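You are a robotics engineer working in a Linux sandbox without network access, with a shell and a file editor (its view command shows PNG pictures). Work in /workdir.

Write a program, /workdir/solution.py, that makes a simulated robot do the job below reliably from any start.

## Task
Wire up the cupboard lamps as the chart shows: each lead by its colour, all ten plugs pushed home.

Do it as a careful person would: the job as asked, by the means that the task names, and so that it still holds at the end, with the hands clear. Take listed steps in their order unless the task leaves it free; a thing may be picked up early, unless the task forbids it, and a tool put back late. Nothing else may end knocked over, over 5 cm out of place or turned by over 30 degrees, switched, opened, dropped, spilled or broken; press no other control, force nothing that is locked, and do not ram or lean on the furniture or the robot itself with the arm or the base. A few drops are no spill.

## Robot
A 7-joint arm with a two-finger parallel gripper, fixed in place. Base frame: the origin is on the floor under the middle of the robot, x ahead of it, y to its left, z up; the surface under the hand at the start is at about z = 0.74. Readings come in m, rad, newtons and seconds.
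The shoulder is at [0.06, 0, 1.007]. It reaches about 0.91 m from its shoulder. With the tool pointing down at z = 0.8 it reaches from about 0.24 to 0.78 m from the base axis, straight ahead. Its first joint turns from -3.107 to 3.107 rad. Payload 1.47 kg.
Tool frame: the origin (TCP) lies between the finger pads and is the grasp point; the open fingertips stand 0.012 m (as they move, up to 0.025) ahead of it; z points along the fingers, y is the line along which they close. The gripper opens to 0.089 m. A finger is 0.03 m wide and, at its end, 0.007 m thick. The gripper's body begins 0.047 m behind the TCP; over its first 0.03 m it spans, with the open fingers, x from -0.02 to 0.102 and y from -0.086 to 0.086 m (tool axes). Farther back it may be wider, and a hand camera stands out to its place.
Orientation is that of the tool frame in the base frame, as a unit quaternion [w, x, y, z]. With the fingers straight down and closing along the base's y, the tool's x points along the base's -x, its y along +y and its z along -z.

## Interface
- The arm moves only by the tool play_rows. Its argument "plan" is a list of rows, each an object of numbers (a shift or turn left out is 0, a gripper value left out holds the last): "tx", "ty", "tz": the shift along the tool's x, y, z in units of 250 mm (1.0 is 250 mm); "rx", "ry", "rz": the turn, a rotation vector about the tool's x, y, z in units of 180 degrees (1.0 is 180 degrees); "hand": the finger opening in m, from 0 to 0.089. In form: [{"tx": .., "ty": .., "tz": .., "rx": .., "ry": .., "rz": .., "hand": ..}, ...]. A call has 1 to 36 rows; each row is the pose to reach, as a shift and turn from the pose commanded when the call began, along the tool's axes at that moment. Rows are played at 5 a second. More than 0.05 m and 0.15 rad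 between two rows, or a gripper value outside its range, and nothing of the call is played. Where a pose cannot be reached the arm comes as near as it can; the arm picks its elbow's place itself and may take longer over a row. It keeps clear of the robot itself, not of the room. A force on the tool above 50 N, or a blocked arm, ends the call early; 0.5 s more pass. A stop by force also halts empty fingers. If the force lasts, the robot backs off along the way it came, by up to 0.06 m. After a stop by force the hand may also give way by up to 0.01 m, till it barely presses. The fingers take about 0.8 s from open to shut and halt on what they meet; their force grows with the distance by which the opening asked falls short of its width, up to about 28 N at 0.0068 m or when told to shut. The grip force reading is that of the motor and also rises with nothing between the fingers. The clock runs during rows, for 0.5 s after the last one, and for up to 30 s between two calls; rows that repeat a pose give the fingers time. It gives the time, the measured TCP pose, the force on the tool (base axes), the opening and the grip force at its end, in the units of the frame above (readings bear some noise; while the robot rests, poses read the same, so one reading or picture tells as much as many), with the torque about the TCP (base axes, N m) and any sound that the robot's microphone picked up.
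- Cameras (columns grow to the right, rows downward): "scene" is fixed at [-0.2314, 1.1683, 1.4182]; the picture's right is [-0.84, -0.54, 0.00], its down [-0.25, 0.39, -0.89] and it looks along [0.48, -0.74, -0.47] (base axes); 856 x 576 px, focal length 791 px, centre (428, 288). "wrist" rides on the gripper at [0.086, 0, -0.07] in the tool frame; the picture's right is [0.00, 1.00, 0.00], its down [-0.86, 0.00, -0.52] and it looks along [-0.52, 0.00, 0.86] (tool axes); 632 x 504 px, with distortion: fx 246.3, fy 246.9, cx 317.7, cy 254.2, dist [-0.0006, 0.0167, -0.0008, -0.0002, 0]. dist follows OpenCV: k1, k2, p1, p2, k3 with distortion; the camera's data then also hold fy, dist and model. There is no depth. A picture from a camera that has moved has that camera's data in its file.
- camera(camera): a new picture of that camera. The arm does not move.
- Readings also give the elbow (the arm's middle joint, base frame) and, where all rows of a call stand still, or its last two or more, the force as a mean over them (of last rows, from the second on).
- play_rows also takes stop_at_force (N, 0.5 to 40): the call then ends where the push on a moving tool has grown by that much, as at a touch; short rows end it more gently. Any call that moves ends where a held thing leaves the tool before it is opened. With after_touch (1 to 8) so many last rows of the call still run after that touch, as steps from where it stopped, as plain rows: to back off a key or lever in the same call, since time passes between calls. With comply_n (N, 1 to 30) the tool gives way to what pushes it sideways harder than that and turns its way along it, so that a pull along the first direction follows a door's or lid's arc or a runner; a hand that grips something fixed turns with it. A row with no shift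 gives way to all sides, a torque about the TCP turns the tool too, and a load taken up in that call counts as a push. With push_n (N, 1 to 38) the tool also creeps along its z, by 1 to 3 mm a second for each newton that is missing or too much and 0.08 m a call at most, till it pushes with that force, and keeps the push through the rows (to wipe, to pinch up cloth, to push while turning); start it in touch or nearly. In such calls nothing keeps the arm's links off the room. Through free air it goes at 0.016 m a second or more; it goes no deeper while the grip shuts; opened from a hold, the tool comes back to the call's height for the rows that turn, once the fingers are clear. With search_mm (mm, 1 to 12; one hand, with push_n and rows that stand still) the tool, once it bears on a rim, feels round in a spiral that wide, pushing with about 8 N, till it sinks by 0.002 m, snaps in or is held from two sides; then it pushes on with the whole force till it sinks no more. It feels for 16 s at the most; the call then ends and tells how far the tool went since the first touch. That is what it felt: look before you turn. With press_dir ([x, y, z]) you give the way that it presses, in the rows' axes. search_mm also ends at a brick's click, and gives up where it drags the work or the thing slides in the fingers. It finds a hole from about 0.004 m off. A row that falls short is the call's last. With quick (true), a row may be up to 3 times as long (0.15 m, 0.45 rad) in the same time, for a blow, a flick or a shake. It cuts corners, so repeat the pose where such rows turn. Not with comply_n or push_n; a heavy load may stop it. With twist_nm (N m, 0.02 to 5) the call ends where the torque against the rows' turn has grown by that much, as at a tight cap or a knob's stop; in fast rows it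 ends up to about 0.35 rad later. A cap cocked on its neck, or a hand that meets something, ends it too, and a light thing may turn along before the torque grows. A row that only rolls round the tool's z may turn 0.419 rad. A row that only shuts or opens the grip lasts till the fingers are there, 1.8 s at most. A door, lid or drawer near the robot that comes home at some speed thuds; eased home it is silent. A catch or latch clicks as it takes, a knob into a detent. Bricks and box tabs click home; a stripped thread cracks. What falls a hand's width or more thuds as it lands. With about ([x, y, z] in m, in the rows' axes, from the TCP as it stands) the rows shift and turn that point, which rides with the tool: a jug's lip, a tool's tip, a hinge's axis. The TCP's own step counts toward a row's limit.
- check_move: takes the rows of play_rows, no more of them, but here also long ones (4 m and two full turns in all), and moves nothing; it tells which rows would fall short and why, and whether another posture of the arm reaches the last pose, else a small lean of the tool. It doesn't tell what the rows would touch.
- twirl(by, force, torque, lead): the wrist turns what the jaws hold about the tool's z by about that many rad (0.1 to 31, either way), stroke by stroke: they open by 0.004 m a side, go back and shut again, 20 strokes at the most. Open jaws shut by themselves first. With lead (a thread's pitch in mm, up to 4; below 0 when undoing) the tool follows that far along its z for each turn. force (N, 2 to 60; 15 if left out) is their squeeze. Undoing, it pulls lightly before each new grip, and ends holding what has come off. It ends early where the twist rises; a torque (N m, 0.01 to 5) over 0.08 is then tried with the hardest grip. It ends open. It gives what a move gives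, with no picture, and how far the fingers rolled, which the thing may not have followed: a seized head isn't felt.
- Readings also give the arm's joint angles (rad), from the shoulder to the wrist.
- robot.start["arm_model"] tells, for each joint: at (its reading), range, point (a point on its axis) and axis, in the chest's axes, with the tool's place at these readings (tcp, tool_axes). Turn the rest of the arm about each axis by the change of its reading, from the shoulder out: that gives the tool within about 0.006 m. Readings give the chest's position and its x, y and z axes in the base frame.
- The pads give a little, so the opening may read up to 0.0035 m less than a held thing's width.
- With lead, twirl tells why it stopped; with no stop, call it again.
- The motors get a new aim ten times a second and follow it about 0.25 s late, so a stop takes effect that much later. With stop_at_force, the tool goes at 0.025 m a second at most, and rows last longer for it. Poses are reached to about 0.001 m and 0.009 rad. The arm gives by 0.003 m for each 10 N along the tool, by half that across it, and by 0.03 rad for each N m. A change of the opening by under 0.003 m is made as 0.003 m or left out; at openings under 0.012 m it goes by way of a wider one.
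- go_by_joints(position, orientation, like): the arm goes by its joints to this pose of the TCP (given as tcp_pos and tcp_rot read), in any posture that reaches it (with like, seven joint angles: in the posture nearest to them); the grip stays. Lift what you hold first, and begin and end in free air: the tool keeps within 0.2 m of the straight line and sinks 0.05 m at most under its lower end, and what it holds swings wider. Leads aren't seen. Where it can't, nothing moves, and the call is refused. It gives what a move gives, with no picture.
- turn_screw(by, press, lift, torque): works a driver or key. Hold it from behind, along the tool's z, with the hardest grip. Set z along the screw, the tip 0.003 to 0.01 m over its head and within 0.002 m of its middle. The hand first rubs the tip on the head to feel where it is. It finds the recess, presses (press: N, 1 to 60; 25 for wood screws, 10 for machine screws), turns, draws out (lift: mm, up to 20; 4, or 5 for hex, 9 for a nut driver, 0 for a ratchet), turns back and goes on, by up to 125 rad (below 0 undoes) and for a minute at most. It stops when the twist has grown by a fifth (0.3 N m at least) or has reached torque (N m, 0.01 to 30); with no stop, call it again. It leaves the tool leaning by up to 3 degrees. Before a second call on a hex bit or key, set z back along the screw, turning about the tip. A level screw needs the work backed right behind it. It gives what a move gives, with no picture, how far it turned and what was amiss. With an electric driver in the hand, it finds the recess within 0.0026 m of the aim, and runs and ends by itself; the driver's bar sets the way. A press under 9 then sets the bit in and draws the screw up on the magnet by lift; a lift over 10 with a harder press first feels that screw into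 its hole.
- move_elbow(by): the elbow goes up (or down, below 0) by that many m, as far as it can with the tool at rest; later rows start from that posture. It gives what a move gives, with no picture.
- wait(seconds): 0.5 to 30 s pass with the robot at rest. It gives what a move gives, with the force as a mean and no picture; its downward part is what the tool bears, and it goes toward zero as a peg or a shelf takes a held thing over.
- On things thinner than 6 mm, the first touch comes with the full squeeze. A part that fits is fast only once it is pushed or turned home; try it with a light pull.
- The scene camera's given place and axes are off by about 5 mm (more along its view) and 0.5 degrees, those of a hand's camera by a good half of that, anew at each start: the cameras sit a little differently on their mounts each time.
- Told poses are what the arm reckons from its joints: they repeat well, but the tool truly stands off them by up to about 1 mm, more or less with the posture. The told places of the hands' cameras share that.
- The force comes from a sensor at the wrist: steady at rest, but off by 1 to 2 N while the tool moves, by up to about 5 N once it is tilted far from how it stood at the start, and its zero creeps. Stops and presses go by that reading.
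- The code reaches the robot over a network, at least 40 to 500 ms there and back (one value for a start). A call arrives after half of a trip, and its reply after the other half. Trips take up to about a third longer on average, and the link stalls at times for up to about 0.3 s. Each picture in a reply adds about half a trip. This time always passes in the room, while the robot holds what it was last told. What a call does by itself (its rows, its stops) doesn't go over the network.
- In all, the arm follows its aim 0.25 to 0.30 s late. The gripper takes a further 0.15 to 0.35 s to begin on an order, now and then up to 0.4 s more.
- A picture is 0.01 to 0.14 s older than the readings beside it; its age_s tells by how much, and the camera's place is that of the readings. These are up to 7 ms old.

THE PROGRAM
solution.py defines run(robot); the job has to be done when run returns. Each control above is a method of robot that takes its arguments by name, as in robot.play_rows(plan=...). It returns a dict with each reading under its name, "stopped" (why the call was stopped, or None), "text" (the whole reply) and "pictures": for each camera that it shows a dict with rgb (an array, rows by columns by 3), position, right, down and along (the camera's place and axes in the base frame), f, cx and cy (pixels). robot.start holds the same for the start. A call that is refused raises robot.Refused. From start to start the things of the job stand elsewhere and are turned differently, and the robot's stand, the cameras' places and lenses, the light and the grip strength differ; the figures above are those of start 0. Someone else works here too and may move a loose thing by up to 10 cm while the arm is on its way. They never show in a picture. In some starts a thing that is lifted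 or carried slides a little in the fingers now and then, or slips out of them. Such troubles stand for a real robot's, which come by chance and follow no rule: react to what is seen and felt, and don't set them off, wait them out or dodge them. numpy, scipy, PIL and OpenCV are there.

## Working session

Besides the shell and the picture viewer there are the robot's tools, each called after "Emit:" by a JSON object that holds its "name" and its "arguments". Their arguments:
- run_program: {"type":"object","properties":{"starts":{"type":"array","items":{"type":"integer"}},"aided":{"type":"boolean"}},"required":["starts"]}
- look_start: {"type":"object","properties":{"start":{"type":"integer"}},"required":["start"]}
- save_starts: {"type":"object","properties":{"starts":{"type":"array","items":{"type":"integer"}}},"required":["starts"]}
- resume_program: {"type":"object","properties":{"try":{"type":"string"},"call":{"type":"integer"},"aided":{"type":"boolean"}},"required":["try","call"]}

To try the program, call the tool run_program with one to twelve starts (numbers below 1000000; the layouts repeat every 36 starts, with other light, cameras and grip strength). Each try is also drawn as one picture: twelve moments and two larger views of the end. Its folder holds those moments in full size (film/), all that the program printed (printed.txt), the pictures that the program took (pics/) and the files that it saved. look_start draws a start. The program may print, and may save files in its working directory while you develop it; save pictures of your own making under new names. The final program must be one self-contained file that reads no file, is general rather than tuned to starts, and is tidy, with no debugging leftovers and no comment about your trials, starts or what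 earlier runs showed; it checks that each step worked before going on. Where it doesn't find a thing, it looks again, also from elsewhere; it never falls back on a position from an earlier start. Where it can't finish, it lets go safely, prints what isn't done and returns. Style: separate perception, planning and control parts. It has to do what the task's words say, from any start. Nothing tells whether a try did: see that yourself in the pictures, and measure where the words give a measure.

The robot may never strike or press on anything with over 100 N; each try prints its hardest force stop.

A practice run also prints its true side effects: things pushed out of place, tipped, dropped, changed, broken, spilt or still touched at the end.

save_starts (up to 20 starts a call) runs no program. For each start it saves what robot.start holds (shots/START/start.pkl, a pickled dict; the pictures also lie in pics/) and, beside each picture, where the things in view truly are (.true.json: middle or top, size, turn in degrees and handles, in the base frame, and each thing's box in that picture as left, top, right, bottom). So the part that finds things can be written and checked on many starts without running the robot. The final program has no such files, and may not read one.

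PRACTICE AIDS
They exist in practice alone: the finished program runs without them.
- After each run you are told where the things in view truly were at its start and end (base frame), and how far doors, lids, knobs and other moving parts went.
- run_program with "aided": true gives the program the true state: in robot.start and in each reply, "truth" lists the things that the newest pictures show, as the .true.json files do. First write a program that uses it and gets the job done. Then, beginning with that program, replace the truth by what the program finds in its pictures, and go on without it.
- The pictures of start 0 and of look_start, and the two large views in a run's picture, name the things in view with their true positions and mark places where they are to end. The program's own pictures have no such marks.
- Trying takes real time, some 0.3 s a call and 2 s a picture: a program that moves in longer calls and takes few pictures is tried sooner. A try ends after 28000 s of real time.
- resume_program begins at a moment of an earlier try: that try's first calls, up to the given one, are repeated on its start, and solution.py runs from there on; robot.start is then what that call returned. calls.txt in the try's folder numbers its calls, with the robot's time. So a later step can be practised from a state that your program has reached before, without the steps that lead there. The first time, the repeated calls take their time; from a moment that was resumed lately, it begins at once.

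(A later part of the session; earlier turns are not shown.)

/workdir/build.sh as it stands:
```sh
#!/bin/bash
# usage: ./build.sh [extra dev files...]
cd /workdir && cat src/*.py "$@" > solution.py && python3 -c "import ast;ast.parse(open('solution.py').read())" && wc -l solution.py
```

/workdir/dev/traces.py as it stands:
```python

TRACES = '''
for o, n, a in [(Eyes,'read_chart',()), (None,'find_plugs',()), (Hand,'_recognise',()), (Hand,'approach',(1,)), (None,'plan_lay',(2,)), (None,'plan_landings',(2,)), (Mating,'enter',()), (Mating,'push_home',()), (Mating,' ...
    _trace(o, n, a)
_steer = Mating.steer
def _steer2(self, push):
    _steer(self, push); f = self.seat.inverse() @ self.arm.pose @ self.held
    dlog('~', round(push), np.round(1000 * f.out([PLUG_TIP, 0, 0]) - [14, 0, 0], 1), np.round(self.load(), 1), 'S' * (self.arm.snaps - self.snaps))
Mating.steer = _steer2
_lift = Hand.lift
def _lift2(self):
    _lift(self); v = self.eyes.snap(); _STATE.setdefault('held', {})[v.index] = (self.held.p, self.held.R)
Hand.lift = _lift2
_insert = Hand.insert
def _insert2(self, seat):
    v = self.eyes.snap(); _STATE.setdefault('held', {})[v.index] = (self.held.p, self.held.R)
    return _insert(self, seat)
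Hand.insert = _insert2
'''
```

View /workdir/v/a.png

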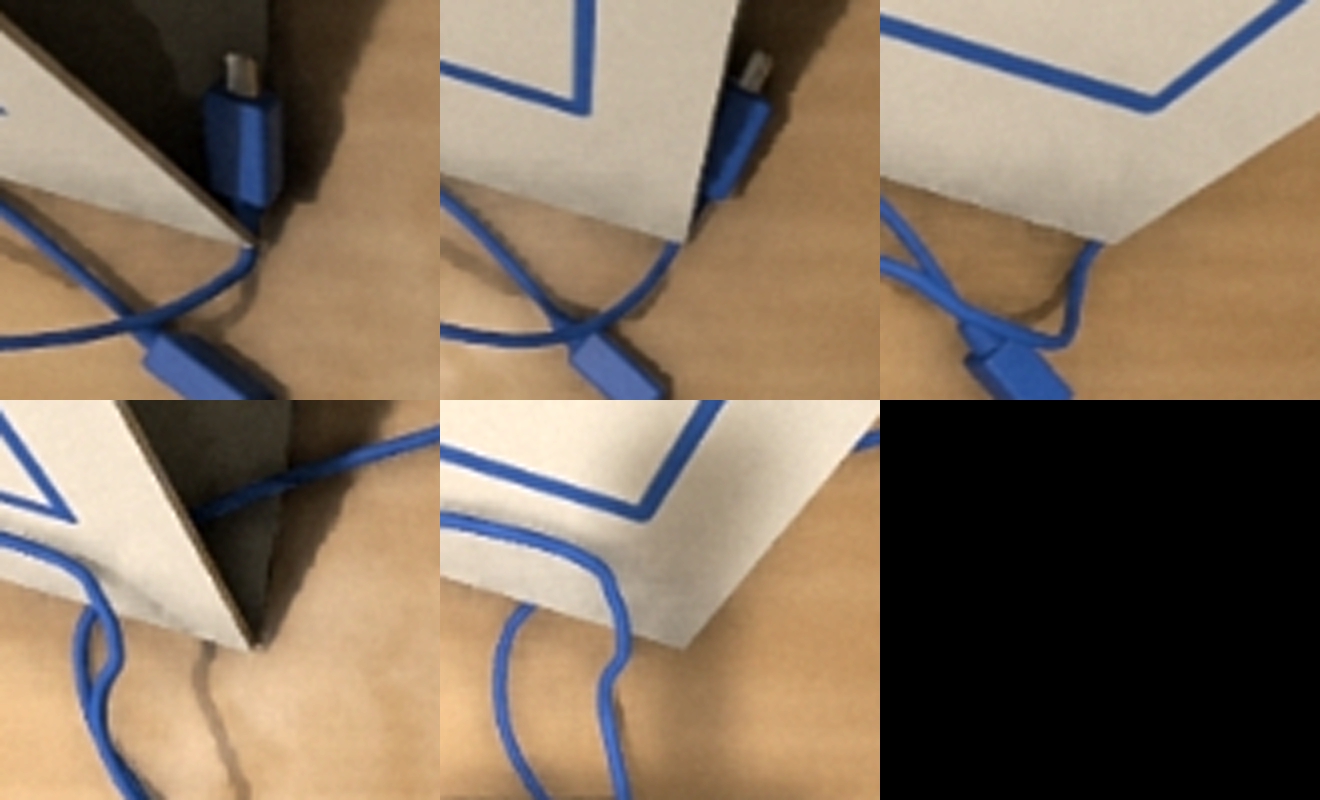

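```bash
cd /workdir && cp -r src dev/bak/src_2200 && ./build.sh dev/traces.py dev/hook.py && wc -l src/*.py solution.py && cat src/00_head.py src/10_view.py src/20_bench.py
```

```text
2104 solution.py
   207 src/00_head.py
   200 src/10_view.py
   185 src/20_bench.py
   231 src/30_plugs.py
   159 src/40_plan.py
   317 src/50_work.py
   121 src/60_arm.py
   166 src/70_survey.py
   245 src/80_hand.py
   190 src/90_job.py
  2104 solution.py
  4125 total
"""Wire up the cupboard lamps: read the chart, then plug in both ends of the five leads.

Perception finds the rail, its sockets, the chart and the plugs in wrist pictures.
Planning chooses viewpoints, grasps, the order of work and where loose ends are laid.
Control moves the arm, checks each step and repeats what did not work.
"""
from collections import Counter
from dataclasses import dataclass
from functools import cached_property, lru_cache, partial
from itertools import product

import cv2
import numpy as np
from scipy.ndimage import label, maximum_filter
from scipy.optimize import least_squares, linear_sum_assignment
from scipy.spatial.transform import Rotation

# ======================================================================================
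# Dimensions of the kit (m) and geometry
# ======================================================================================

TABLE_Z = 0.74
UP = np.array([0.0, 0.0, 1.0])

# Rail frame: the origin is on the table under the first socket; x runs along the rail to the
# lamps, y into the sockets, z up.
SOCKETS = {"power unit OUT": 0.0, "dimmer IN": 0.085, "dimmer OUT": 0.135, "splitter IN": 0.22,
           "splitter A": 0.265, "splitter B": 0.30, "splitter C": 0.335,
           "sink lamp": 0.44, "rack lamp": 0.54, "coffee lamp": 0.64}
SOCKET_HEIGHT = 0.036
RAIL_SPAN, RAIL_DEPTH, RAIL_HEIGHT, CLAMP = (-0.114, 0.706), (-0.003, 0.089), 0.018, 0.022
UNIT_DEPTH = 0.072
UNITS = ((-0.085, 0.026, 0.058), (0.065, 0.155, 0.058), (0.2, 0.361, 0.058),  # from, to, top
         (0.404, 0.476, 0.065), (0.504, 0.576, 0.065), (0.604, 0.676, 0.065))

CHART_WIDTH, CHART_LENGTH, CHART_LEAN, CHART_BASE = 0.42, 0.305, np.radians(30), 0.193

# Plug frame: the origin is in the middle of the square body; x points to the barrel's tip.
PLUG_HALF, PLUG_FRONT, PLUG_TIP, PLUG_TAIL = 0.0064, 0.014, 0.024, -0.024
LEAD_LENGTH = {"black": 0.204, "grey": 0.204, "red": 0.224, "yellow": 0.375, "blue": 0.545}
COLOURS = tuple(LEAD_LENGTH)
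OPENING = 0.022  # of the empty hand


def unit(v):
    return v / np.linalg.norm(v, axis=-1, keepdims=True)


def ramp(x, low, high):
    return np.clip((x - low) / (high - low), 0.0, 1.0)


def wrap(angle):
    return (angle + np.pi) % (2 * np.pi) - np.pi


def turn(rotvec):
    return cv2.Rodrigues(np.array(rotvec, float))[0]


def turn_between(a, b):
    """The rotation vector, in the axes of a, that takes orientation a to b."""
    return Rotation.from_matrix(a.T @ b).as_rotvec()


def between(x, low, high):
    return (x >= low) & (x <= high)


def heading(direction):
    return np.arctan2(direction[1], direction[0])


@dataclass
class Frame:
    """A place p with axes R (as columns)."""
    p: np.ndarray
    R: np.ndarray

    def __matmul__(self, other):
        return Frame(self.out(other.p), self.R @ other.R)

    def inverse(self):
        return Frame(-self.p @ self.R, self.R.T)

    def out(self, points):
        return np.asarray(points, float) @ self.R.T + self.p

    def into(self, points):
        return (np.asarray(points, float) - self.p) @ self.R

    def shifted(self, by):
        return Frame(self.p + by, self.R)

    def offset(self, shift=(0, 0, 0), rotvec=(0, 0, 0)):
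        """This frame, shifted and turned along its own axes."""
        return self @ Frame(np.array(shift, float), turn(rotvec))


def level_frame(x, y, z, yaw):
    return Frame(np.array([x, y, z], float), turn([0, 0, yaw]))


@dataclass
class Box:
    frame: Frame
    low: tuple
    high: tuple

    def distance(self, points):
        """Signed distance of points from the box."""
        local = self.frame.into(points)
        gap = np.maximum(self.low - local, local - self.high)
        return np.linalg.norm(np.maximum(gap, 0), axis=-1) + np.minimum(gap.max(axis=-1), 0)

    def corners(self):
        return self.frame.out(list(product(*zip(self.low, self.high))))

    def hit(self, origin, rays):
        """How far each ray goes till it meets the box (inf for a miss)."""
        start = self.frame.into(origin)
        near, far = 0.0, np.inf
        for axis in range(3):
            slope = rays @ self.frame.R[:, axis].astype(np.float32) + 1e-9
            a = float(self.low[axis] - start[axis]) / slope
            b = float(self.high[axis] - start[axis]) / slope
            near, far = np.maximum(near, np.minimum(a, b)), np.minimum(far, np.maximum(a, b))
        return np.where(near < far, near, np.inf)


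def plug_box(frame):
    return Box(frame, (PLUG_TAIL, -PLUG_HALF, -PLUG_HALF), (PLUG_FRONT + 0.006, PLUG_HALF, PLUG_HALF))


def fingertip_z(opening):
    """How far the fingertips stand ahead of the TCP: the fingers swing on parallel links."""
    return np.sqrt(0.055 ** 2 - (opening / 2 - 0.009) ** 2) - 0.030


def hand_parts(opening):
    """The gripper as convex parts, each given by the corners of its two end faces (tool frame)."""
    def slab(z, half_x, y_low, y_high, x=0.0):
        return [(x - half_x, y_low, z), (x + half_x, y_low, z), (x + half_x, y_high, z), (x - half_x, y_high, z)]

    y, tip = opening / 2, fingertip_z(opening)
    sections = [slab(tip, 0.015, y, y + 0.007), slab(tip - 0.036, 0.016, y, y + 0.014),
                slab(tip - 0.058, 0.017, y, y + 0.035), slab(-0.09, 0.018, 0.01, 0.062)]
    finger = [np.array(a + b) for a, b in zip(sections, sections[1:])]
    body = [slab(-0.047, 0.022, -0.035, 0.035), slab(-0.075, 0.038, -0.052, 0.052), slab(-0.30, 0.06, -0.055, 0.055)]
    camera = slab(-0.05, 0.02, -0.022, 0.022, 0.085) + slab(-0.10, 0.025, -0.022, 0.022, 0.085)
    return (finger + [part * [1, -1, 1] for part in finger]
            + [np.array(a + b) for a, b in zip(body, body[1:])] + [np.array(camera)])


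class Bench:
    """What stands still: the rail, the table top and the chart, as far as they are known."""

    def __init__(self):
        self.rail = None
        self.chart = None  # level frame at the middle of the chart's foot, axes like the rail's
        self.chart_at_first = None  # where it was first found
        self.top = ((RAIL_SPAN[0] - 0.2, -0.2), (RAIL_SPAN[1] + 0.15, 0.35))  # table, in the rail frame
        self.plugged = {}  # socket: colour of the plug in it

    def rail_boxes(self):
        if self.rail is None:
            return []
        (x0, x1), (y0, y1) = RAIL_SPAN, RAIL_DEPTH
        return ([Box(self.rail, (x0, y0, 0), (x1, y1, RAIL_HEIGHT)),
                 Box(self.rail, (x0 - CLAMP, 0.027, 0), (x1 + CLAMP, 0.06, RAIL_HEIGHT + 0.003))]
                + [Box(self.rail, (a, 0, 0), (b, UNIT_DEPTH, top)) for a, b, top in UNITS])

    def place_chart(self, frame):
        self.chart, self.chart_at_first = frame, self.chart_at_first or frame

    def chart_sheet(self):
        """The chart's face: x to the right, y up the sheet, z out of it."""
        return self.chart.offset(rotvec=(np.pi / 2 - CHART_LEAN, 0, 0))

    def chart_boxes(self):
        if self.chart is None:
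            return []
        half = CHART_WIDTH / 2 + 0.005
        return [Box(self.chart_sheet(), (-half, 0, -0.03), (half, CHART_LENGTH + 0.005, 0.003)),
                Box(self.chart, (-half, 0, 0), (half, CHART_BASE, 0.01))]

    def walls(self):
        """The room beyond the table's ends, where a wall may stand."""
        if self.rail is None:
            return []
        (left, _), (right, _) = self.top
        return [Box(self.rail, (a, -2, -1), (b, 2, 2)) for a, b in ((left - 1, left + 0.025), (right - 0.025, right + 1))]

    def boxes(self):
        plugs = [plug_box(self.seat(socket)) for socket in self.plugged]
        return self.rail_boxes() + self.chart_boxes() + self.walls() + plugs

    def table_margin(self, points):
        """How far points lie inside the table's edges."""
        local = self.rail.into(points)[..., :2]
        return np.minimum(local - self.top[0], self.top[1] - local).min(axis=-1)

    def seat(self, socket):
        """The frame of a plug that is home in this socket."""
        return self.rail.offset((SOCKETS[socket], -PLUG_FRONT, SOCKET_HEIGHT), (0, 0, np.pi / 2))


# ======================================================================================
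# Perception: pictures
# ======================================================================================

@lru_cache(maxsize=4)
def pixel_rays(shape, focal, centre, dist):
    """The unit ray of each pixel, in the camera's axes."""
    matrix = np.array([[focal[0], 0, centre[0]], [0, focal[1], centre[1]], [0, 0, 1]])
    pixels = np.indices(shape)[::-1].reshape(2, -1).T.astype(np.float32)
    flat = cv2.undistortPoints(pixels[:, None], matrix, np.array(dist))[:, 0]
    return unit(np.c_[flat, np.ones(len(flat))]).reshape(*shape, 3).astype(np.float32)


def blur(image, sigma):
    return cv2.GaussianBlur(np.asarray(image, np.float32), (0, 0), sigma)


def local_mean(image, weight, sigma, default):
    """A wide weighted blur, which tends to the default where there is no weight."""
    size = image.shape[1::-1]
    weight = weight.astype(np.float32)[..., None]
    stack = cv2.resize(np.dstack([image * weight, weight]), None, fx=0.25, fy=0.25, interpolation=cv2.INTER_AREA)
    stack = blur(stack, sigma / 4)
    mean = (stack[..., :-1] + 0.01 * default) / (stack[..., -1:] + 0.01)
    return cv2.resize(mean.astype(np.float32), size)


class View:
    """One wrist picture, with its camera and what its pixels show.

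    `mount` is how the camera truly sits relative to its told place: a shift and a turn.
    """

    def __init__(self, picture, tool, opening, bench, mount):
        self.picture, self.tool, self.opening, self.bench = picture, tool, opening, bench
        self.rgb = np.asarray(picture["rgb"])
        self.shape = self.rgb.shape[:2]
        axes = np.array([picture["right"], picture["down"], picture["along"]], float).T
        self.told = Frame(np.array(picture["position"], float), Rotation.from_matrix(axes).as_matrix())
        self.camera = self.told.offset(mount[:3], mount[3:])
        self.focal = (float(picture["f"]), float(picture.get("fy", picture["f"])))
        self.centre = (float(picture["cx"]), float(picture["cy"]))
        self.dist = tuple(float(k) for k in picture.get("dist", np.zeros(5)))

    def renewed(self, mount):
        """The same picture, read with what is now known of the camera and the bench."""
        return View(self.picture, self.tool, self.opening, self.bench, mount)

    def project(self, points, camera=None):
        local = (camera or self.camera).into(points)
        depth = np.maximum(local[..., 2], 1e-3)
        x, y = np.clip(local[..., 0] / depth, -4, 4), np.clip(local[..., 1] / depth, -4, 4)
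        k1, k2, p1, p2, k3 = self.dist
        r2 = x * x + y * y
        gain = 1 + r2 * (k1 + r2 * (k2 + r2 * k3))
        bent = [x * gain + 2 * p1 * x * y + p2 * (r2 + 2 * x * x), y * gain + p1 * (r2 + 2 * y * y) + 2 * p2 * x * y]
        return np.stack(bent, axis=-1) * self.focal + self.centre

    def sample(self, image, points):
        """The image's values where a 2-D array of points shows; 0 outside the picture."""
        pixels = self.project(points).astype(np.float32)
        return cv2.remap(np.asarray(image, np.float32), pixels[..., 0], pixels[..., 1], cv2.INTER_LINEAR)

    def outline(self, parts, margin):
        """Mask of convex parts, widened by a margin in pixels."""
        mask = np.zeros(self.shape, np.uint8)
        for part in parts:
            if self.camera.into(part)[:, 2].max() > 0.02:
                cv2.fillConvexPoly(mask, cv2.convexHull(np.round(self.project(part)).astype(np.int32)), 1)
        return cv2.dilate(mask, np.ones((2 * margin + 1,) * 2, np.uint8)) > 0

    @cached_property
    def rays(self):
        return pixel_rays(self.shape, self.focal, self.centre, self.dist) @ self.camera.R.T.astype(np.float32)

    @cached_property
    def open_sight(self):
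        """The pixels that the gripper doesn't cover."""
        parts = hand_parts(self.opening)
        fingers = self.outline([self.tool.out(part) for part in parts[:6]], 6)
        palm_row = self.project(self.tool.out([0.024, 0, -0.047]))[1]
        fingers[int(min(palm_row, 0.84 * self.shape[0])):] = True
        return ~fingers

    @cached_property
    def rail_range(self):
        """For each pixel, how far away the rail or a unit on it is."""
        return self._range(self.bench.rail_boxes())

    @cached_property
    def chart_range(self):
        return self._range(self.bench.chart_boxes())

    def _range(self, boxes):
        coarse = np.ascontiguousarray(self.rays[::2, ::2])
        nearest = np.full(coarse.shape[:2], np.inf, np.float32)
        for box in boxes:
            nearest = np.minimum(nearest, box.hit(self.camera.p, coarse))
        nearest = cv2.erode(np.minimum(nearest, 9).astype(np.float32), np.ones((3, 3), np.uint8))
        return nearest.repeat(2, 0).repeat(2, 1)[:self.shape[0], :self.shape[1]]

    @cached_property
    def over_table(self):
        """The pixels in open sight whose rays end on the table top, unless something stands on it."""
        reach = (self.camera.p[2] - TABLE_Z) / np.maximum(-self.rays[..., 2], 0.02)
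        if self.bench.rail is None:
            inside = reach < 0.7
        else:
            inside = self.bench.table_margin(self.camera.p + self.rays * reach[..., None]) > 0.003
        return inside & self.open_sight & (self.chart_range > 5)

    @cached_property
    def on_table(self):
        return self.over_table & (self.rail_range > 5)

    @cached_property
    def tones(self):
        """Per pixel: log red over green, log green over blue, log brightness."""
        level = np.log(blur(self.rgb, 0.7) + 6)
        return np.dstack([level[..., 0] - level[..., 1], level[..., 1] - level[..., 2], level[..., 1]])

    @cached_property
    def wood(self):
        """The tones of the bare table near each pixel, with its light, shade and sheen."""
        region = self.on_table if self.on_table.sum() > 2000 else self.open_sight
        warmth = self.tones[..., 0] + self.tones[..., 1]
        low, high = np.percentile(warmth[region], [40, 90])
        usual = np.median(self.tones[region & (warmth >= low) & (warmth <= high)], axis=0)
        off = self.tones - usual
        bare = region & (warmth > 0.55 * (usual[0] + usual[1])) & (off[..., 0] < 0.15) & (off[..., 1] < 0.2)
        bare = cv2.erode(bare.astype(np.uint8), np.ones((3, 3), np.uint8))
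        return local_mean(self.tones, bare, 12, usual)

    @cached_property
    def relative(self):
        return self.tones - self.wood

    @cached_property
    def paleness(self):
        """0 for wood, about 1 for anything white, grey or black."""
        return -(self.relative[..., 0] + self.relative[..., 1]) / np.clip(self.wood[..., 0] + self.wood[..., 1], 0.3, 0.62)

    @cached_property
    def darkness(self):
        """How much darker each pixel is than its surroundings, for things no wider than a plug."""
        size = 2 * int(0.013 * self.focal[0] / max(self.camera.p[2] - TABLE_Z, 0.1)) + 1
        level = np.ascontiguousarray(self.tones[..., 2])
        return cv2.morphologyEx(level, cv2.MORPH_BLACKHAT, cv2.getStructuringElement(cv2.MORPH_ELLIPSE, (size, size)))

    @cached_property
    def evidence(self):
        """For each lead colour, how much each pixel shows it (0 to 1); grey counts as black too."""
        red_green, green_blue = self.relative[..., 0], self.relative[..., 1]
        blue = ramp(-(self.tones[..., 0] + self.tones[..., 1]) - 0.4 * (red_green + green_blue), 0.45, 0.85)
        red = ramp(red_green - 0.3 * np.maximum(green_blue, 0), 0.1, 0.36)
        yellow = ramp(green_blue - np.abs(red_green), 0.14, 0.46)
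        plain = (1 - blue) * (1 - red) * (1 - yellow)
        grey = ramp(self.paleness, 0.25, 0.7) * plain
        black = np.maximum(grey, ramp(self.darkness, 0.35, 0.8) * plain)
        return {"red": red, "yellow": yellow, "blue": blue, "black": black, "grey": grey}

    def telling(self, colour, place=None):
        """The pixels that tell whether something of this colour is at this place, or on the table."""
        if colour in ("black", "grey"):
            mask = self.on_table
        else:
            distance = 5 if place is None else np.linalg.norm(place - self.camera.p)
            mask = self.open_sight & (self.rail_range > distance) & (self.chart_range > 5)
        seats = [self.bench.seat(socket) for socket in self.bench.plugged]
        others = [plug_box(seat).corners() for seat in seats if place is None or np.linalg.norm(seat.p - place) > 0.015]
        return mask & ~self.outline(others, 2)


def grid(frame, xs, ys, z=0.0):
    """Points of a plane in this frame; rows go along y."""
    x, y = np.meshgrid(xs, ys)
    return frame.out(np.dstack([x, y, np.full_like(x, z)]))


def mosaic(views, images, masks, points):
    """The mean of the images over the points, nearer views counting more; and where anything was seen."""
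    total = weights = 0.0
    for view, image, mask in zip(views, images, masks):
        weight = (view.sample(mask, points) > 0.99) / np.linalg.norm(points - view.camera.p, axis=-1) ** 6
        values = view.sample(image, points).reshape(*weight.shape, -1)
        total, weights = total + values * weight[..., None], weights + weight
    return (total / np.maximum(weights, 1e-9)[..., None]).astype(np.float32), weights > 0


def peak(scores):
    """Row and column of the highest score, to a fraction of a pixel."""
    index = np.unravel_index(scores.argmax(), scores.shape)
    place = np.array(index, float)
    for axis, line in enumerate((scores[:, index[1]], scores[index[0]])):
        i = index[axis]
        if 0 < i < len(line) - 1:
            place[axis] += 0.5 * (line[i - 1] - line[i + 1]) / min(line[i - 1] - 2 * line[i] + line[i + 1], -1e-9)
    return place


# ======================================================================================
# Perception: rail, sockets, table and chart
# ======================================================================================

def match_on_table(views, images, masks, around, spans, z, pattern, pattern_spans, step=0.004):
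    """Find a pattern(x, y) on a level plane, turned by up to 20 degrees from the frame `around`.

    Returns the pattern's frame and the correlation.
    """
    xs, ys = (np.arange(a, b, step) for a, b in spans)
    px, py = (np.arange(a, b, step) for a, b in pattern_spans)
    template = blur(pattern(*np.meshgrid(px, py)), 0.8)
    full_contrast = ((template - template.mean(axis=(0, 1))) ** 2).sum()
    middle = np.array([xs.mean(), ys.mean(), 0])
    best = None, -1.0

    def trial(angle):
        frame = around.offset(middle, (0, 0, angle)).offset(-middle)
        picture, _ = mosaic(views, images, masks, grid(frame, xs, ys, z))
        contrast = cv2.matchTemplate(picture, template, cv2.TM_CCOEFF) / full_contrast
        scores = np.nan_to_num(cv2.matchTemplate(picture, template, cv2.TM_CCOEFF_NORMED)) * ramp(contrast, 0.1, 0.3)
        row, column = peak(scores)
        return frame.offset((xs[0] + column * step - px[0], ys[0] + row * step - py[0], 0)), scores.max()

    angle = 0.0
    for reach, count in ((20, 11), (2, 5), (0.5, 3)):
        for candidate in angle + np.radians(np.linspace(-reach, reach, count)):
            found = trial(candidate)
            if found[1] > best[1]:
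                best, angle = found, candidate
    return best


def find_rail(views):
    """The rail's frame, to a few mm: a pale strip on the wood with one dark and five bright units."""
    def pattern(x, y):
        strip = between(x, *RAIL_SPAN) & between(y, -0.003, 0.083)
        shade = -0.2 * strip
        for index, (a, b, _) in enumerate(UNITS):
            shade[between(x, a, b) & between(y, 0, UNIT_DEPTH)] = 0.3 if index else -0.6
        return np.dstack([strip, shade])

    images = [blur(np.dstack([np.clip(view.paleness, 0, 1), np.clip(view.relative[..., 2], -0.7, 0.4)]), 1.5)
              for view in views]
    frame, score = match_on_table(
        views, images, [view.open_sight for view in views], level_frame(0, 0, TABLE_Z, -np.pi / 2),
        ((-0.92, 0.56), (0.22, 0.95)), 0.052, pattern, ((-0.16, 0.75), (-0.04, 0.125)))
    return frame if score > 0.5 else None


def spot_sockets(view, rail, slack):
    """(socket index, pixel) of each socket's ring that the view shows within `slack` of its expected place."""
    step, half = 0.00035, 24
    radius = np.hypot(*np.meshgrid(*[np.arange(-half, half + 1) * step] * 2))
    shifts = int(slack / step)
    offsets = np.arange(-half - shifts, half + shifts + 1) * step
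    grey = view.rgb.astype(np.float32).mean(axis=2)
    found = []
    for index, along in enumerate(SOCKETS.values()):
        face = rail.offset((along, 0, SOCKET_HEIGHT), (np.pi / 2, 0, 0))
        sight = face.into(view.camera.p)
        if np.linalg.norm(sight) > 0.26 or unit(sight)[2] < 0.35:
            continue
        if view.sample(view.open_sight, grid(face, [-0.008, 0.008], [-0.008, 0.008])).min() < 1:
            continue
        ring, housing = (0.75, 1.0) if index else (1.0, 0.3)
        template = blur(np.select([radius < 0.0033, radius < 0.0074], [0.0, ring], housing), 1.5)
        scores = cv2.matchTemplate(view.sample(grey, grid(face, offsets, offsets)), template, cv2.TM_CCOEFF_NORMED)
        place = peak(scores) - shifts
        if scores.max() > 0.88 and np.abs(place).max() < shifts - 1:
            found.append((index, view.project(face.out([place[1] * step, place[0] * step, 0]))))
    return found


def fit_sockets(views, rail, mount):
    """Refine the rail's frame and the camera's mount so that all socket sightings agree.

    Returns both, and whether the sightings bear the result out.
    """
    places = np.array([(along, 0, SOCKET_HEIGHT) for along in SOCKETS.values()])
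    spread = np.array([0.02, 0.02, 0.0007, 0.05] + [0.004] * 3 + [0.008] * 3)
    start, x = rail, np.r_[np.zeros(4), mount]
    for slack in (0.016, 0.014, 0.004):
        sightings = [(view, spot_sockets(view.renewed(x[4:]), rail, slack)) for view in views]
        sightings = [(view, [i for i, _ in seen], np.array([px for _, px in seen])) for view, seen in sightings if seen]
        if len(sightings) < 3:
            return start, mount, False

        def errors(x):
            sockets = start.offset(x[:3], (0, 0, x[3])).out(places)
            misses = [view.project(sockets[indices], view.told.offset(x[4:7], x[7:])) - pixels
                      for view, indices, pixels in sightings]
            return np.r_[np.concatenate(misses).ravel() / 0.5, x / spread]

        fit = least_squares(errors, x, x_scale=spread, loss="soft_l1")
        x = fit.x
        rail = start.offset(x[:3], (0, 0, x[3]))
    seen = {index for _, indices, _ in sightings for index in indices}
    sound = len(seen) >= 6 and len(sightings) > 0.7 * len(views) and np.median(np.abs(fit.fun[:-len(x)])) < 1.2
    return rail.shifted(UP * (TABLE_Z - rail.p[2])), x[4:], sound


def find_table(views, bench):
    """The corners of the table top in the rail frame, as far as the wood can be seen to go.

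    A wall may have the wood's hue, so the shorter of the two ends beyond the rail counts for both.
    """
    step = 0.004
    xs, ys = np.arange(-0.36, 0.96, step), np.arange(-0.36, -0.02, step)
    tones, seen = mosaic(views, [blur(view.tones, 1.5) for view in views], [view.open_sight for view in views],
                         grid(bench.rail, xs, ys))
    near = seen & between(xs, *RAIL_SPAN) & between(ys, -0.12, -0.03)[:, None]
    usual = np.median(tones[near], axis=0)
    wood = seen & (tones[..., 1] > 0.68 * usual[1]) & (tones[..., 0] > 0.55 * usual[0])

    def edge(is_wood, places):
        return places[np.argmax(np.cumsum(is_wood - 0.5))]

    columns = between(xs, *RAIL_SPAN)
    front = edge((wood[:, columns].sum(axis=1) / np.maximum(seen[:, columns].sum(axis=1), 1))[::-1], ys[::-1])
    share = wood[ys > front].sum(axis=0) / np.maximum(seen[ys > front].sum(axis=0), 1)
    left, right = edge(share[xs < 0][::-1], xs[xs < 0][::-1]), edge(share[xs > 0], xs[xs > 0])
    spare = min(RAIL_SPAN[0] - left, right - RAIL_SPAN[1])
    return (RAIL_SPAN[0] - spare, front), (RAIL_SPAN[1] + spare, bench.top[1][1])


def find_chart(views, bench):
    """The frame of the chart's foot: a straight pale edge behind the rail."""
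    def pattern(x, y):
        return (np.abs(x) < CHART_WIDTH / 2) & (y > 0)

    images = [np.clip(view.paleness, 0, 1) * (1 - view.evidence["blue"]) * ramp(view.relative[..., 2], -0.5, -0.15)
              for view in views]
    frame, score = match_on_table(
        views, images, [view.open_sight & (view.rail_range > 5) for view in views], bench.rail,
        ((-0.3, 0.9), (0.05, 0.4)), 0.002, pattern, ((-0.25, 0.25), (-0.028, 0.024)), step=0.003)
    return frame if score > 0.6 else None


INKS = {"black": (0.82, 0.82, 0.8), "grey": (0.36, 0.33, 0.28), "red": (0.2, 0.8, 0.78),
        "yellow": (0.0, 0.2, 0.8), "blue": (0.82, 0.6, 0.2)}  # the share of red, green and blue light they take


def read_chart(view, sheet):
    """For each colour, the two sockets that the chart joins with it; None if it can't be read.

    The chart draws the terminals side by side in the order of the sockets, each with its lead below it.
    """
    points = grid(sheet, np.arange(-0.19, 0.2, 0.001), np.arange(0.11, 0.21, 0.001))
    picture = blur(view.sample(view.rgb, points), 0.6)
    paper = blur(cv2.morphologyEx(picture, cv2.MORPH_CLOSE, np.ones((31, 31), np.uint8)), 3)
    names = [colour for colour in COLOURS for _ in range(2)]
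    votes = Counter()
    for row in 1 - picture / np.maximum(paper, 1):
        strength = row.max(axis=1)
        strokes, count = label(strength > 0.2)
        if count == len(SOCKETS):
            inks = np.array([row[np.argmax(strength * (strokes == i + 1))] for i in range(count)])
            misfit = np.linalg.norm(inks[:, None] - [INKS[name] for name in names], axis=2)
            terminals, choices = linear_sum_assignment(misfit)
            if misfit[terminals, choices].max() < 0.45:
                votes[tuple(names[i] for i in choices)] += 1
    if not votes or max(votes.values()) < max(6, 0.8 * sum(votes.values())):
        return None
    colours = max(votes, key=votes.get)
    return {colour: [socket for socket, c in zip(SOCKETS, colours) if c == colour] for colour in COLOURS}


PRINT_STEP = 0.002


def chart_print(view, sheet):
    """The lines and letters on and round the chart's face, laid flat."""
    points = grid(sheet, np.arange(-0.31, 0.31, PRINT_STEP), np.arange(-0.05, 0.355, PRINT_STEP))
    level = np.log(np.maximum(view.sample(view.rgb.min(axis=2), points), 20))
    return blur(np.minimum(cv2.morphologyEx(level, cv2.MORPH_BLACKHAT, np.ones((7, 7), np.uint8)), 0.7), 2)


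def chart_shift(before, now):
    """How far the chart has slid along its foot between two prints; None if too little of it shows."""
    rows, columns = int(0.055 / PRINT_STEP), int(0.105 / PRINT_STEP)
    scores = cv2.matchTemplate(now, before[rows:-rows, columns:-columns], cv2.TM_CCOEFF_NORMED)
    return (peak(scores)[1] - columns) * PRINT_STEP if scores.max() > 0.2 else None
```

```bash
cd /workdir && cat src/30_plugs.py
```

```text
# ======================================================================================
# Perception: plugs and cords
# ======================================================================================

@dataclass
class Plug:
    colour: str
    frame: Frame
    match: float  # how well the pictures agree with it, 0 to 1


@dataclass
class Pinch:
    """A cord that runs in under the chart's foot."""
    along: float  # where it crosses the foot
    cord: list  # frames on its stretch in front of the chart, from the foot outwards


def round_part(*rings):
    """Corners of a round part along the plug's axis, from (x, radius) pairs."""
    angles = np.linspace(0, 2 * np.pi, 10, endpoint=False)
    return np.array([(x, radius * np.cos(a), radius * np.sin(a)) for x, radius in rings for a in angles])


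PLUG_BODY = np.array(list(product((-PLUG_FRONT, PLUG_FRONT), *[(-PLUG_HALF, PLUG_HALF)] * 2)))
PLUG_BOOT = round_part((-PLUG_FRONT, 0.0042), (PLUG_TAIL, 0.0028))
PLUG_BARREL = round_part((PLUG_FRONT, 0.00275), (PLUG_TIP, 0.00275))
CORD_ROOT = round_part((PLUG_TAIL, 0.003), (PLUG_TAIL - 0.012, 0.007))


def hull_distance(corners, pixels):
    """Signed distance of pixels from the convex hull of projected corners."""
    hull = corners[cv2.convexHull(corners.astype(np.float32), returnPoints=False)[:, 0]]
    edges = np.roll(hull, -1, axis=0) - hull
    normals = edges[:, ::-1] * [1, -1] / (np.linalg.norm(edges, axis=1, keepdims=True) + 1e-9)
    return (pixels @ normals.T - (hull * normals).sum(axis=1)).max(axis=1)


def plug_distance(view, frame, pixels, parts=(PLUG_BODY, PLUG_BOOT)):
    return np.min([hull_distance(view.project(frame.out(part)), pixels) for part in parts], axis=0)


def pixels_around(view, frame, margin):
    """The pixels (x, y) of the picture in a box round the plug."""
    corners = view.project(frame.out(np.r_[PLUG_BODY, PLUG_BARREL, CORD_ROOT]))
    low = np.clip(corners.min(axis=0) - margin, 0, view.shape[::-1]).astype(int)
    high = np.clip(corners.max(axis=0) + margin, 0, view.shape[::-1]).astype(int)
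    return np.mgrid[low[0]:high[0], low[1]:high[1]].reshape(2, -1).T


def outline_samples(view, colour, frame, band):
    """The telling pixels within a band (m) of the plug's outline, and the evidence in them."""
    width = band * view.focal[0] / np.linalg.norm(frame.p - view.camera.p)
    pixels = pixels_around(view, frame, width)
    if len(pixels):
        gap = plug_distance(view, frame, pixels)
        vague = (plug_distance(view, frame, pixels, (PLUG_BARREL, CORD_ROOT)) < 1.5) & (gap > -1.5)
        telling = view.telling(colour, frame.p)[pixels[:, 1], pixels[:, 0]]
        pixels = pixels[(np.abs(gap) < width) & ~vague & telling]
    return pixels, view.evidence[colour][pixels[:, 1], pixels[:, 0]]


def fit_plug(views, colour, guess, spread=(0.01, 0.01, 0.0003, 0.01, 0.01, 0.4)):
    """Fit a plug's outline in all views; `spread` is how far the guess may be off along and about its axes."""
    spread = np.r_[spread, 0.4]
    x = np.zeros(7)  # shift, turn, and how many pixels the outline looks too wide
    for band, softness in ((0.007, 3.0), (0.005, 1.5), (0.003, 1.2)):
        samples = [(view, *outline_samples(view, colour, guess.offset(x[:3], x[3:6]), band)) for view in views]
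        samples = [sample for sample in samples if len(sample[1]) > 30]
        if not samples:
            return Plug(colour, guess, 0.0)

        def errors(x):
            frame = guess.offset(x[:3], x[3:6])
            misses = [0.5 - 0.5 * np.tanh((plug_distance(view, frame, pixels) - x[6]) / softness) - seen
                      for view, pixels, seen in samples]
            return np.r_[np.concatenate(misses), 0.5 * x / spread]

        x = least_squares(lambda u: errors(u * spread), x / spread, xtol=1e-3, ftol=1e-3, max_nfev=20).x * spread
    frame = guess.offset(x[:3], x[3:6])
    return Plug(colour, frame, agreement(views, colour, frame))


def mean_over(views, images, masks, frame, xs, ys, z=0.0):
    """The mean of the images on a patch of the plug's frame, or nan where too little of it shows."""
    values, seen = mosaic(views, images, masks, grid(frame, xs, ys, z))
    return float(values[seen].mean()) if seen.mean() > 0.3 else np.nan


def agreement(views, colour, frame):
    """How much of the plug's body shows its colour, less what spills out at its sides."""
    inside, outside = [], []
    for view in views:
        pixels = pixels_around(view, frame, 8)
        distance = np.linalg.norm(frame.p - view.camera.p)
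        pixels = pixels[view.telling(colour, frame.p)[pixels[:, 1], pixels[:, 0]]]
        if len(pixels):
            gap = plug_distance(view, frame, pixels) * distance / view.focal[0]
            seen = view.evidence[colour][pixels[:, 1], pixels[:, 0]]
            inside.extend(seen[gap < -0.001])
            outside.extend(seen[between(gap, 0.0015, 0.004)])
    return float(np.mean(inside) - np.mean(outside)) if len(inside) > 40 and len(outside) > 20 else 0.0


def shade_of(views, frame):
    """Black or grey, by how dark the plug's body and boot are; None for a shadow, which keeps the wood's hue."""
    images, masks = [view.darkness for view in views], [view.on_table for view in views]
    patch = np.linspace(-0.012, 0.012, 9), np.linspace(-0.005, 0.005, 5)
    if mean_over(views, [np.clip(view.paleness, -1, 2) for view in views], masks, frame, *patch) < 0.3:
        return None
    body = mean_over(views, images, masks, frame, *patch)
    boot = mean_over(views, images, masks, frame, np.linspace(-0.024, -0.016, 5), np.linspace(-0.001, 0.001, 3))
    return "black" if np.nan_to_num(body, nan=boot) + np.nan_to_num(boot, nan=body) > 0.9 else "grey"


def cord_follows(views, colour, frame):
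    """How surely a cord of this colour leaves the plug's tail, -1 to 1; below 0 it leaves at the front."""
    images = [view.evidence[colour] for view in views]
    masks = [view.telling(colour, frame.p) for view in views]

    def unbroken(way):
        points = grid(frame, way * np.linspace(0.016, 0.04, 17), np.linspace(-0.005, 0.005, 11), -0.001)
        values, seen = mosaic(views, images, masks, points)
        across = np.where(seen.all(axis=0), values[..., 0].max(axis=0), 0.5)
        return np.minimum.accumulate(np.minimum(1.5 * across, 1)).mean()

    return unbroken(-1) - unbroken(1)


def identify_plug(views, colour, guess):
    """Fit a plug near the guess, either way round, and tell black from grey and from a shadow."""
    fits = [fit_plug(views, colour, frame) for frame in (guess, guess.offset(rotvec=(0, 0, np.pi)))]
    plug = max(fits, key=lambda fit: fit.match + 0.3 * cord_follows(views, colour, fit.frame))
    if colour in ("black", "grey"):
        shade = shade_of(views, plug.frame)
        if shade is None:
            return Plug(colour, plug.frame, 0.0)
        if shade != colour:
            plug = fit_plug(views, shade, plug.frame)
    plug.match += 0.3 * min(cord_follows(views, colour, plug.frame) - 0.5, 0.0)
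    return plug


class TableMap:
    """The evidence of each colour, seen from above, over a patch of the table."""

    STEP = 0.0015

    def __init__(self, views, frame, x_span, y_span, height):
        self.views, self.frame = views, frame
        self.xs, self.ys = np.arange(*x_span, self.STEP), np.arange(*y_span, self.STEP)
        self.points = grid(frame, self.xs, self.ys, height)
        self.layers = {colour: self._layer(colour, [view.evidence[colour] for view in views]) for colour in COLOURS}

    def _layer(self, colour, images):
        return mosaic(self.views, images, [view.telling(colour) for view in self.views], self.points)[0][..., 0]

    def taken(self, but=None):
        """The points of the table on which something lies, but for the lead of one colour."""
        dark = self._layer("black", [view.darkness for view in self.views]) > 0.38
        layers = dict(self.layers, black=self.layers["black"] * dark,
                      grey=self.layers["grey"] * ~maximum_filter(dark, 5))
        return self.points[np.max([layers[colour] for colour in COLOURS if colour != but], axis=0) > 0.35]

    def plug_guesses(self, colour):
        """Frames of the blobs that have a plug's size, best first."""
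        offsets = np.arange(-14, 15) * self.STEP
        x, y = np.meshgrid(offsets, offsets)
        angles = np.radians(np.arange(0, 180, 10))
        scores = []
        for angle in angles:
            along, across = np.abs(x * np.cos(angle) + y * np.sin(angle)), np.abs(y * np.cos(angle) - x * np.sin(angle))
            body, beside = (along < 0.014) & (across < 0.0055), (along < 0.018) & between(across, 0.0085, 0.012)
            kernel = body / body.sum() - 0.6 * beside / beside.sum()
            scores.append(cv2.filter2D(self.layers[colour], -1, kernel.astype(np.float32)))
        best, turned = np.max(scores, axis=0), np.argmax(scores, axis=0)
        best = best + 0.02 * blur(best, 3)
        peaks = np.argwhere((best == maximum_filter(best, 11)) & (best > 0.52))
        peaks = sorted(map(tuple, peaks), key=lambda peak: -best[peak])
        return [Frame(np.r_[self.points[peak][:2], TABLE_Z + PLUG_HALF], self.frame.R @ turn([0, 0, angles[turned[peak]]]))
                for peak in peaks]


def find_plugs(table_map, loose):
    """The plugs on the map; `loose` tells how many of each colour are not in a socket."""
    plugs = []
    for colour in sorted({"black" if colour == "grey" else colour for colour in loose if loose[colour]}):
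        for guess in table_map.plug_guesses(colour)[:12]:
            views = sorted(table_map.views, key=lambda view: np.linalg.norm(view.camera.p - guess.p))[:3]
            plugs.append(identify_plug(views, colour, guess))
    distinct = []
    for plug in sorted(plugs, key=lambda plug: -plug.match):
        if (plug.match > 0.5 and sum(other.colour == plug.colour for other in distinct) < loose[plug.colour]
                and all(plug_box(other.frame).distance(plug.frame.p) > 0.002 for other in distinct)):
            distinct.append(plug)
    return distinct


def find_pinch(views, chart, colour, plugs):
    """Where the chart pinches the cord of this colour; None if it doesn't.

    To reach a plug that is not in front of the chart, the cord must cross the line of its foot: beside it or under it.
    """
    images, masks = [view.evidence[colour] for view in views], [view.open_sight for view in views]

    def cord_at(xs, ys):
        """The cord's foremost place (chart frame) at each of these x where it shows."""
        shows = mosaic(views, images, masks, grid(chart, xs, ys, 0.002))[0][..., 0] > 0.4
        return np.c_[xs, ys[shows.argmax(axis=0)] + 0.001][shows.any(axis=0)]

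    half, foot = CHART_WIDTH / 2, np.array([-0.004, -0.003])
    blocked = [side for side in (-1, 1) if not len(cord_at(side * np.arange(half + 0.002, half + 0.35, 0.001), foot))]
    in_front = sum(plug.colour == colour and chart.into(plug.frame.p)[1] < 0 for plug in plugs)
    touches = [x for side in blocked for x, _ in cord_at(side * np.arange(0.0, half, 0.001), foot)]
    if in_front >= len(blocked) or not touches:
        return None
    along = max(touches, key=abs)
    line = cord_at(along - np.sign(along) * np.arange(0.07, 0.24, 0.01), np.arange(-0.09, -0.002, 0.001))
    return Pinch(along, [chart.offset((*place, 0), (0, 0, heading(last - onward)))
                         for last, place, onward in zip(line, line[2:], line[4:])])


def socket_gap(views, bench, socket):
    """How far the plug in a socket stands out from home; None if no plug of its colour shows there."""
    seat = bench.seat(socket)
    views = sorted(views, key=lambda view: np.linalg.norm(view.camera.p - seat.p))[:2]
    plug = fit_plug(views, bench.plugged[socket], seat.offset((-0.002, 0, 0)), (0.005, 0.0005, 0.0005, 0.1, 0.01, 0.01))
    gap = -seat.into(plug.frame.p)[0]
    return max(gap, 0.0) if plug.match > 0.4 and gap < PLUG_TIP - PLUG_FRONT else None
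```

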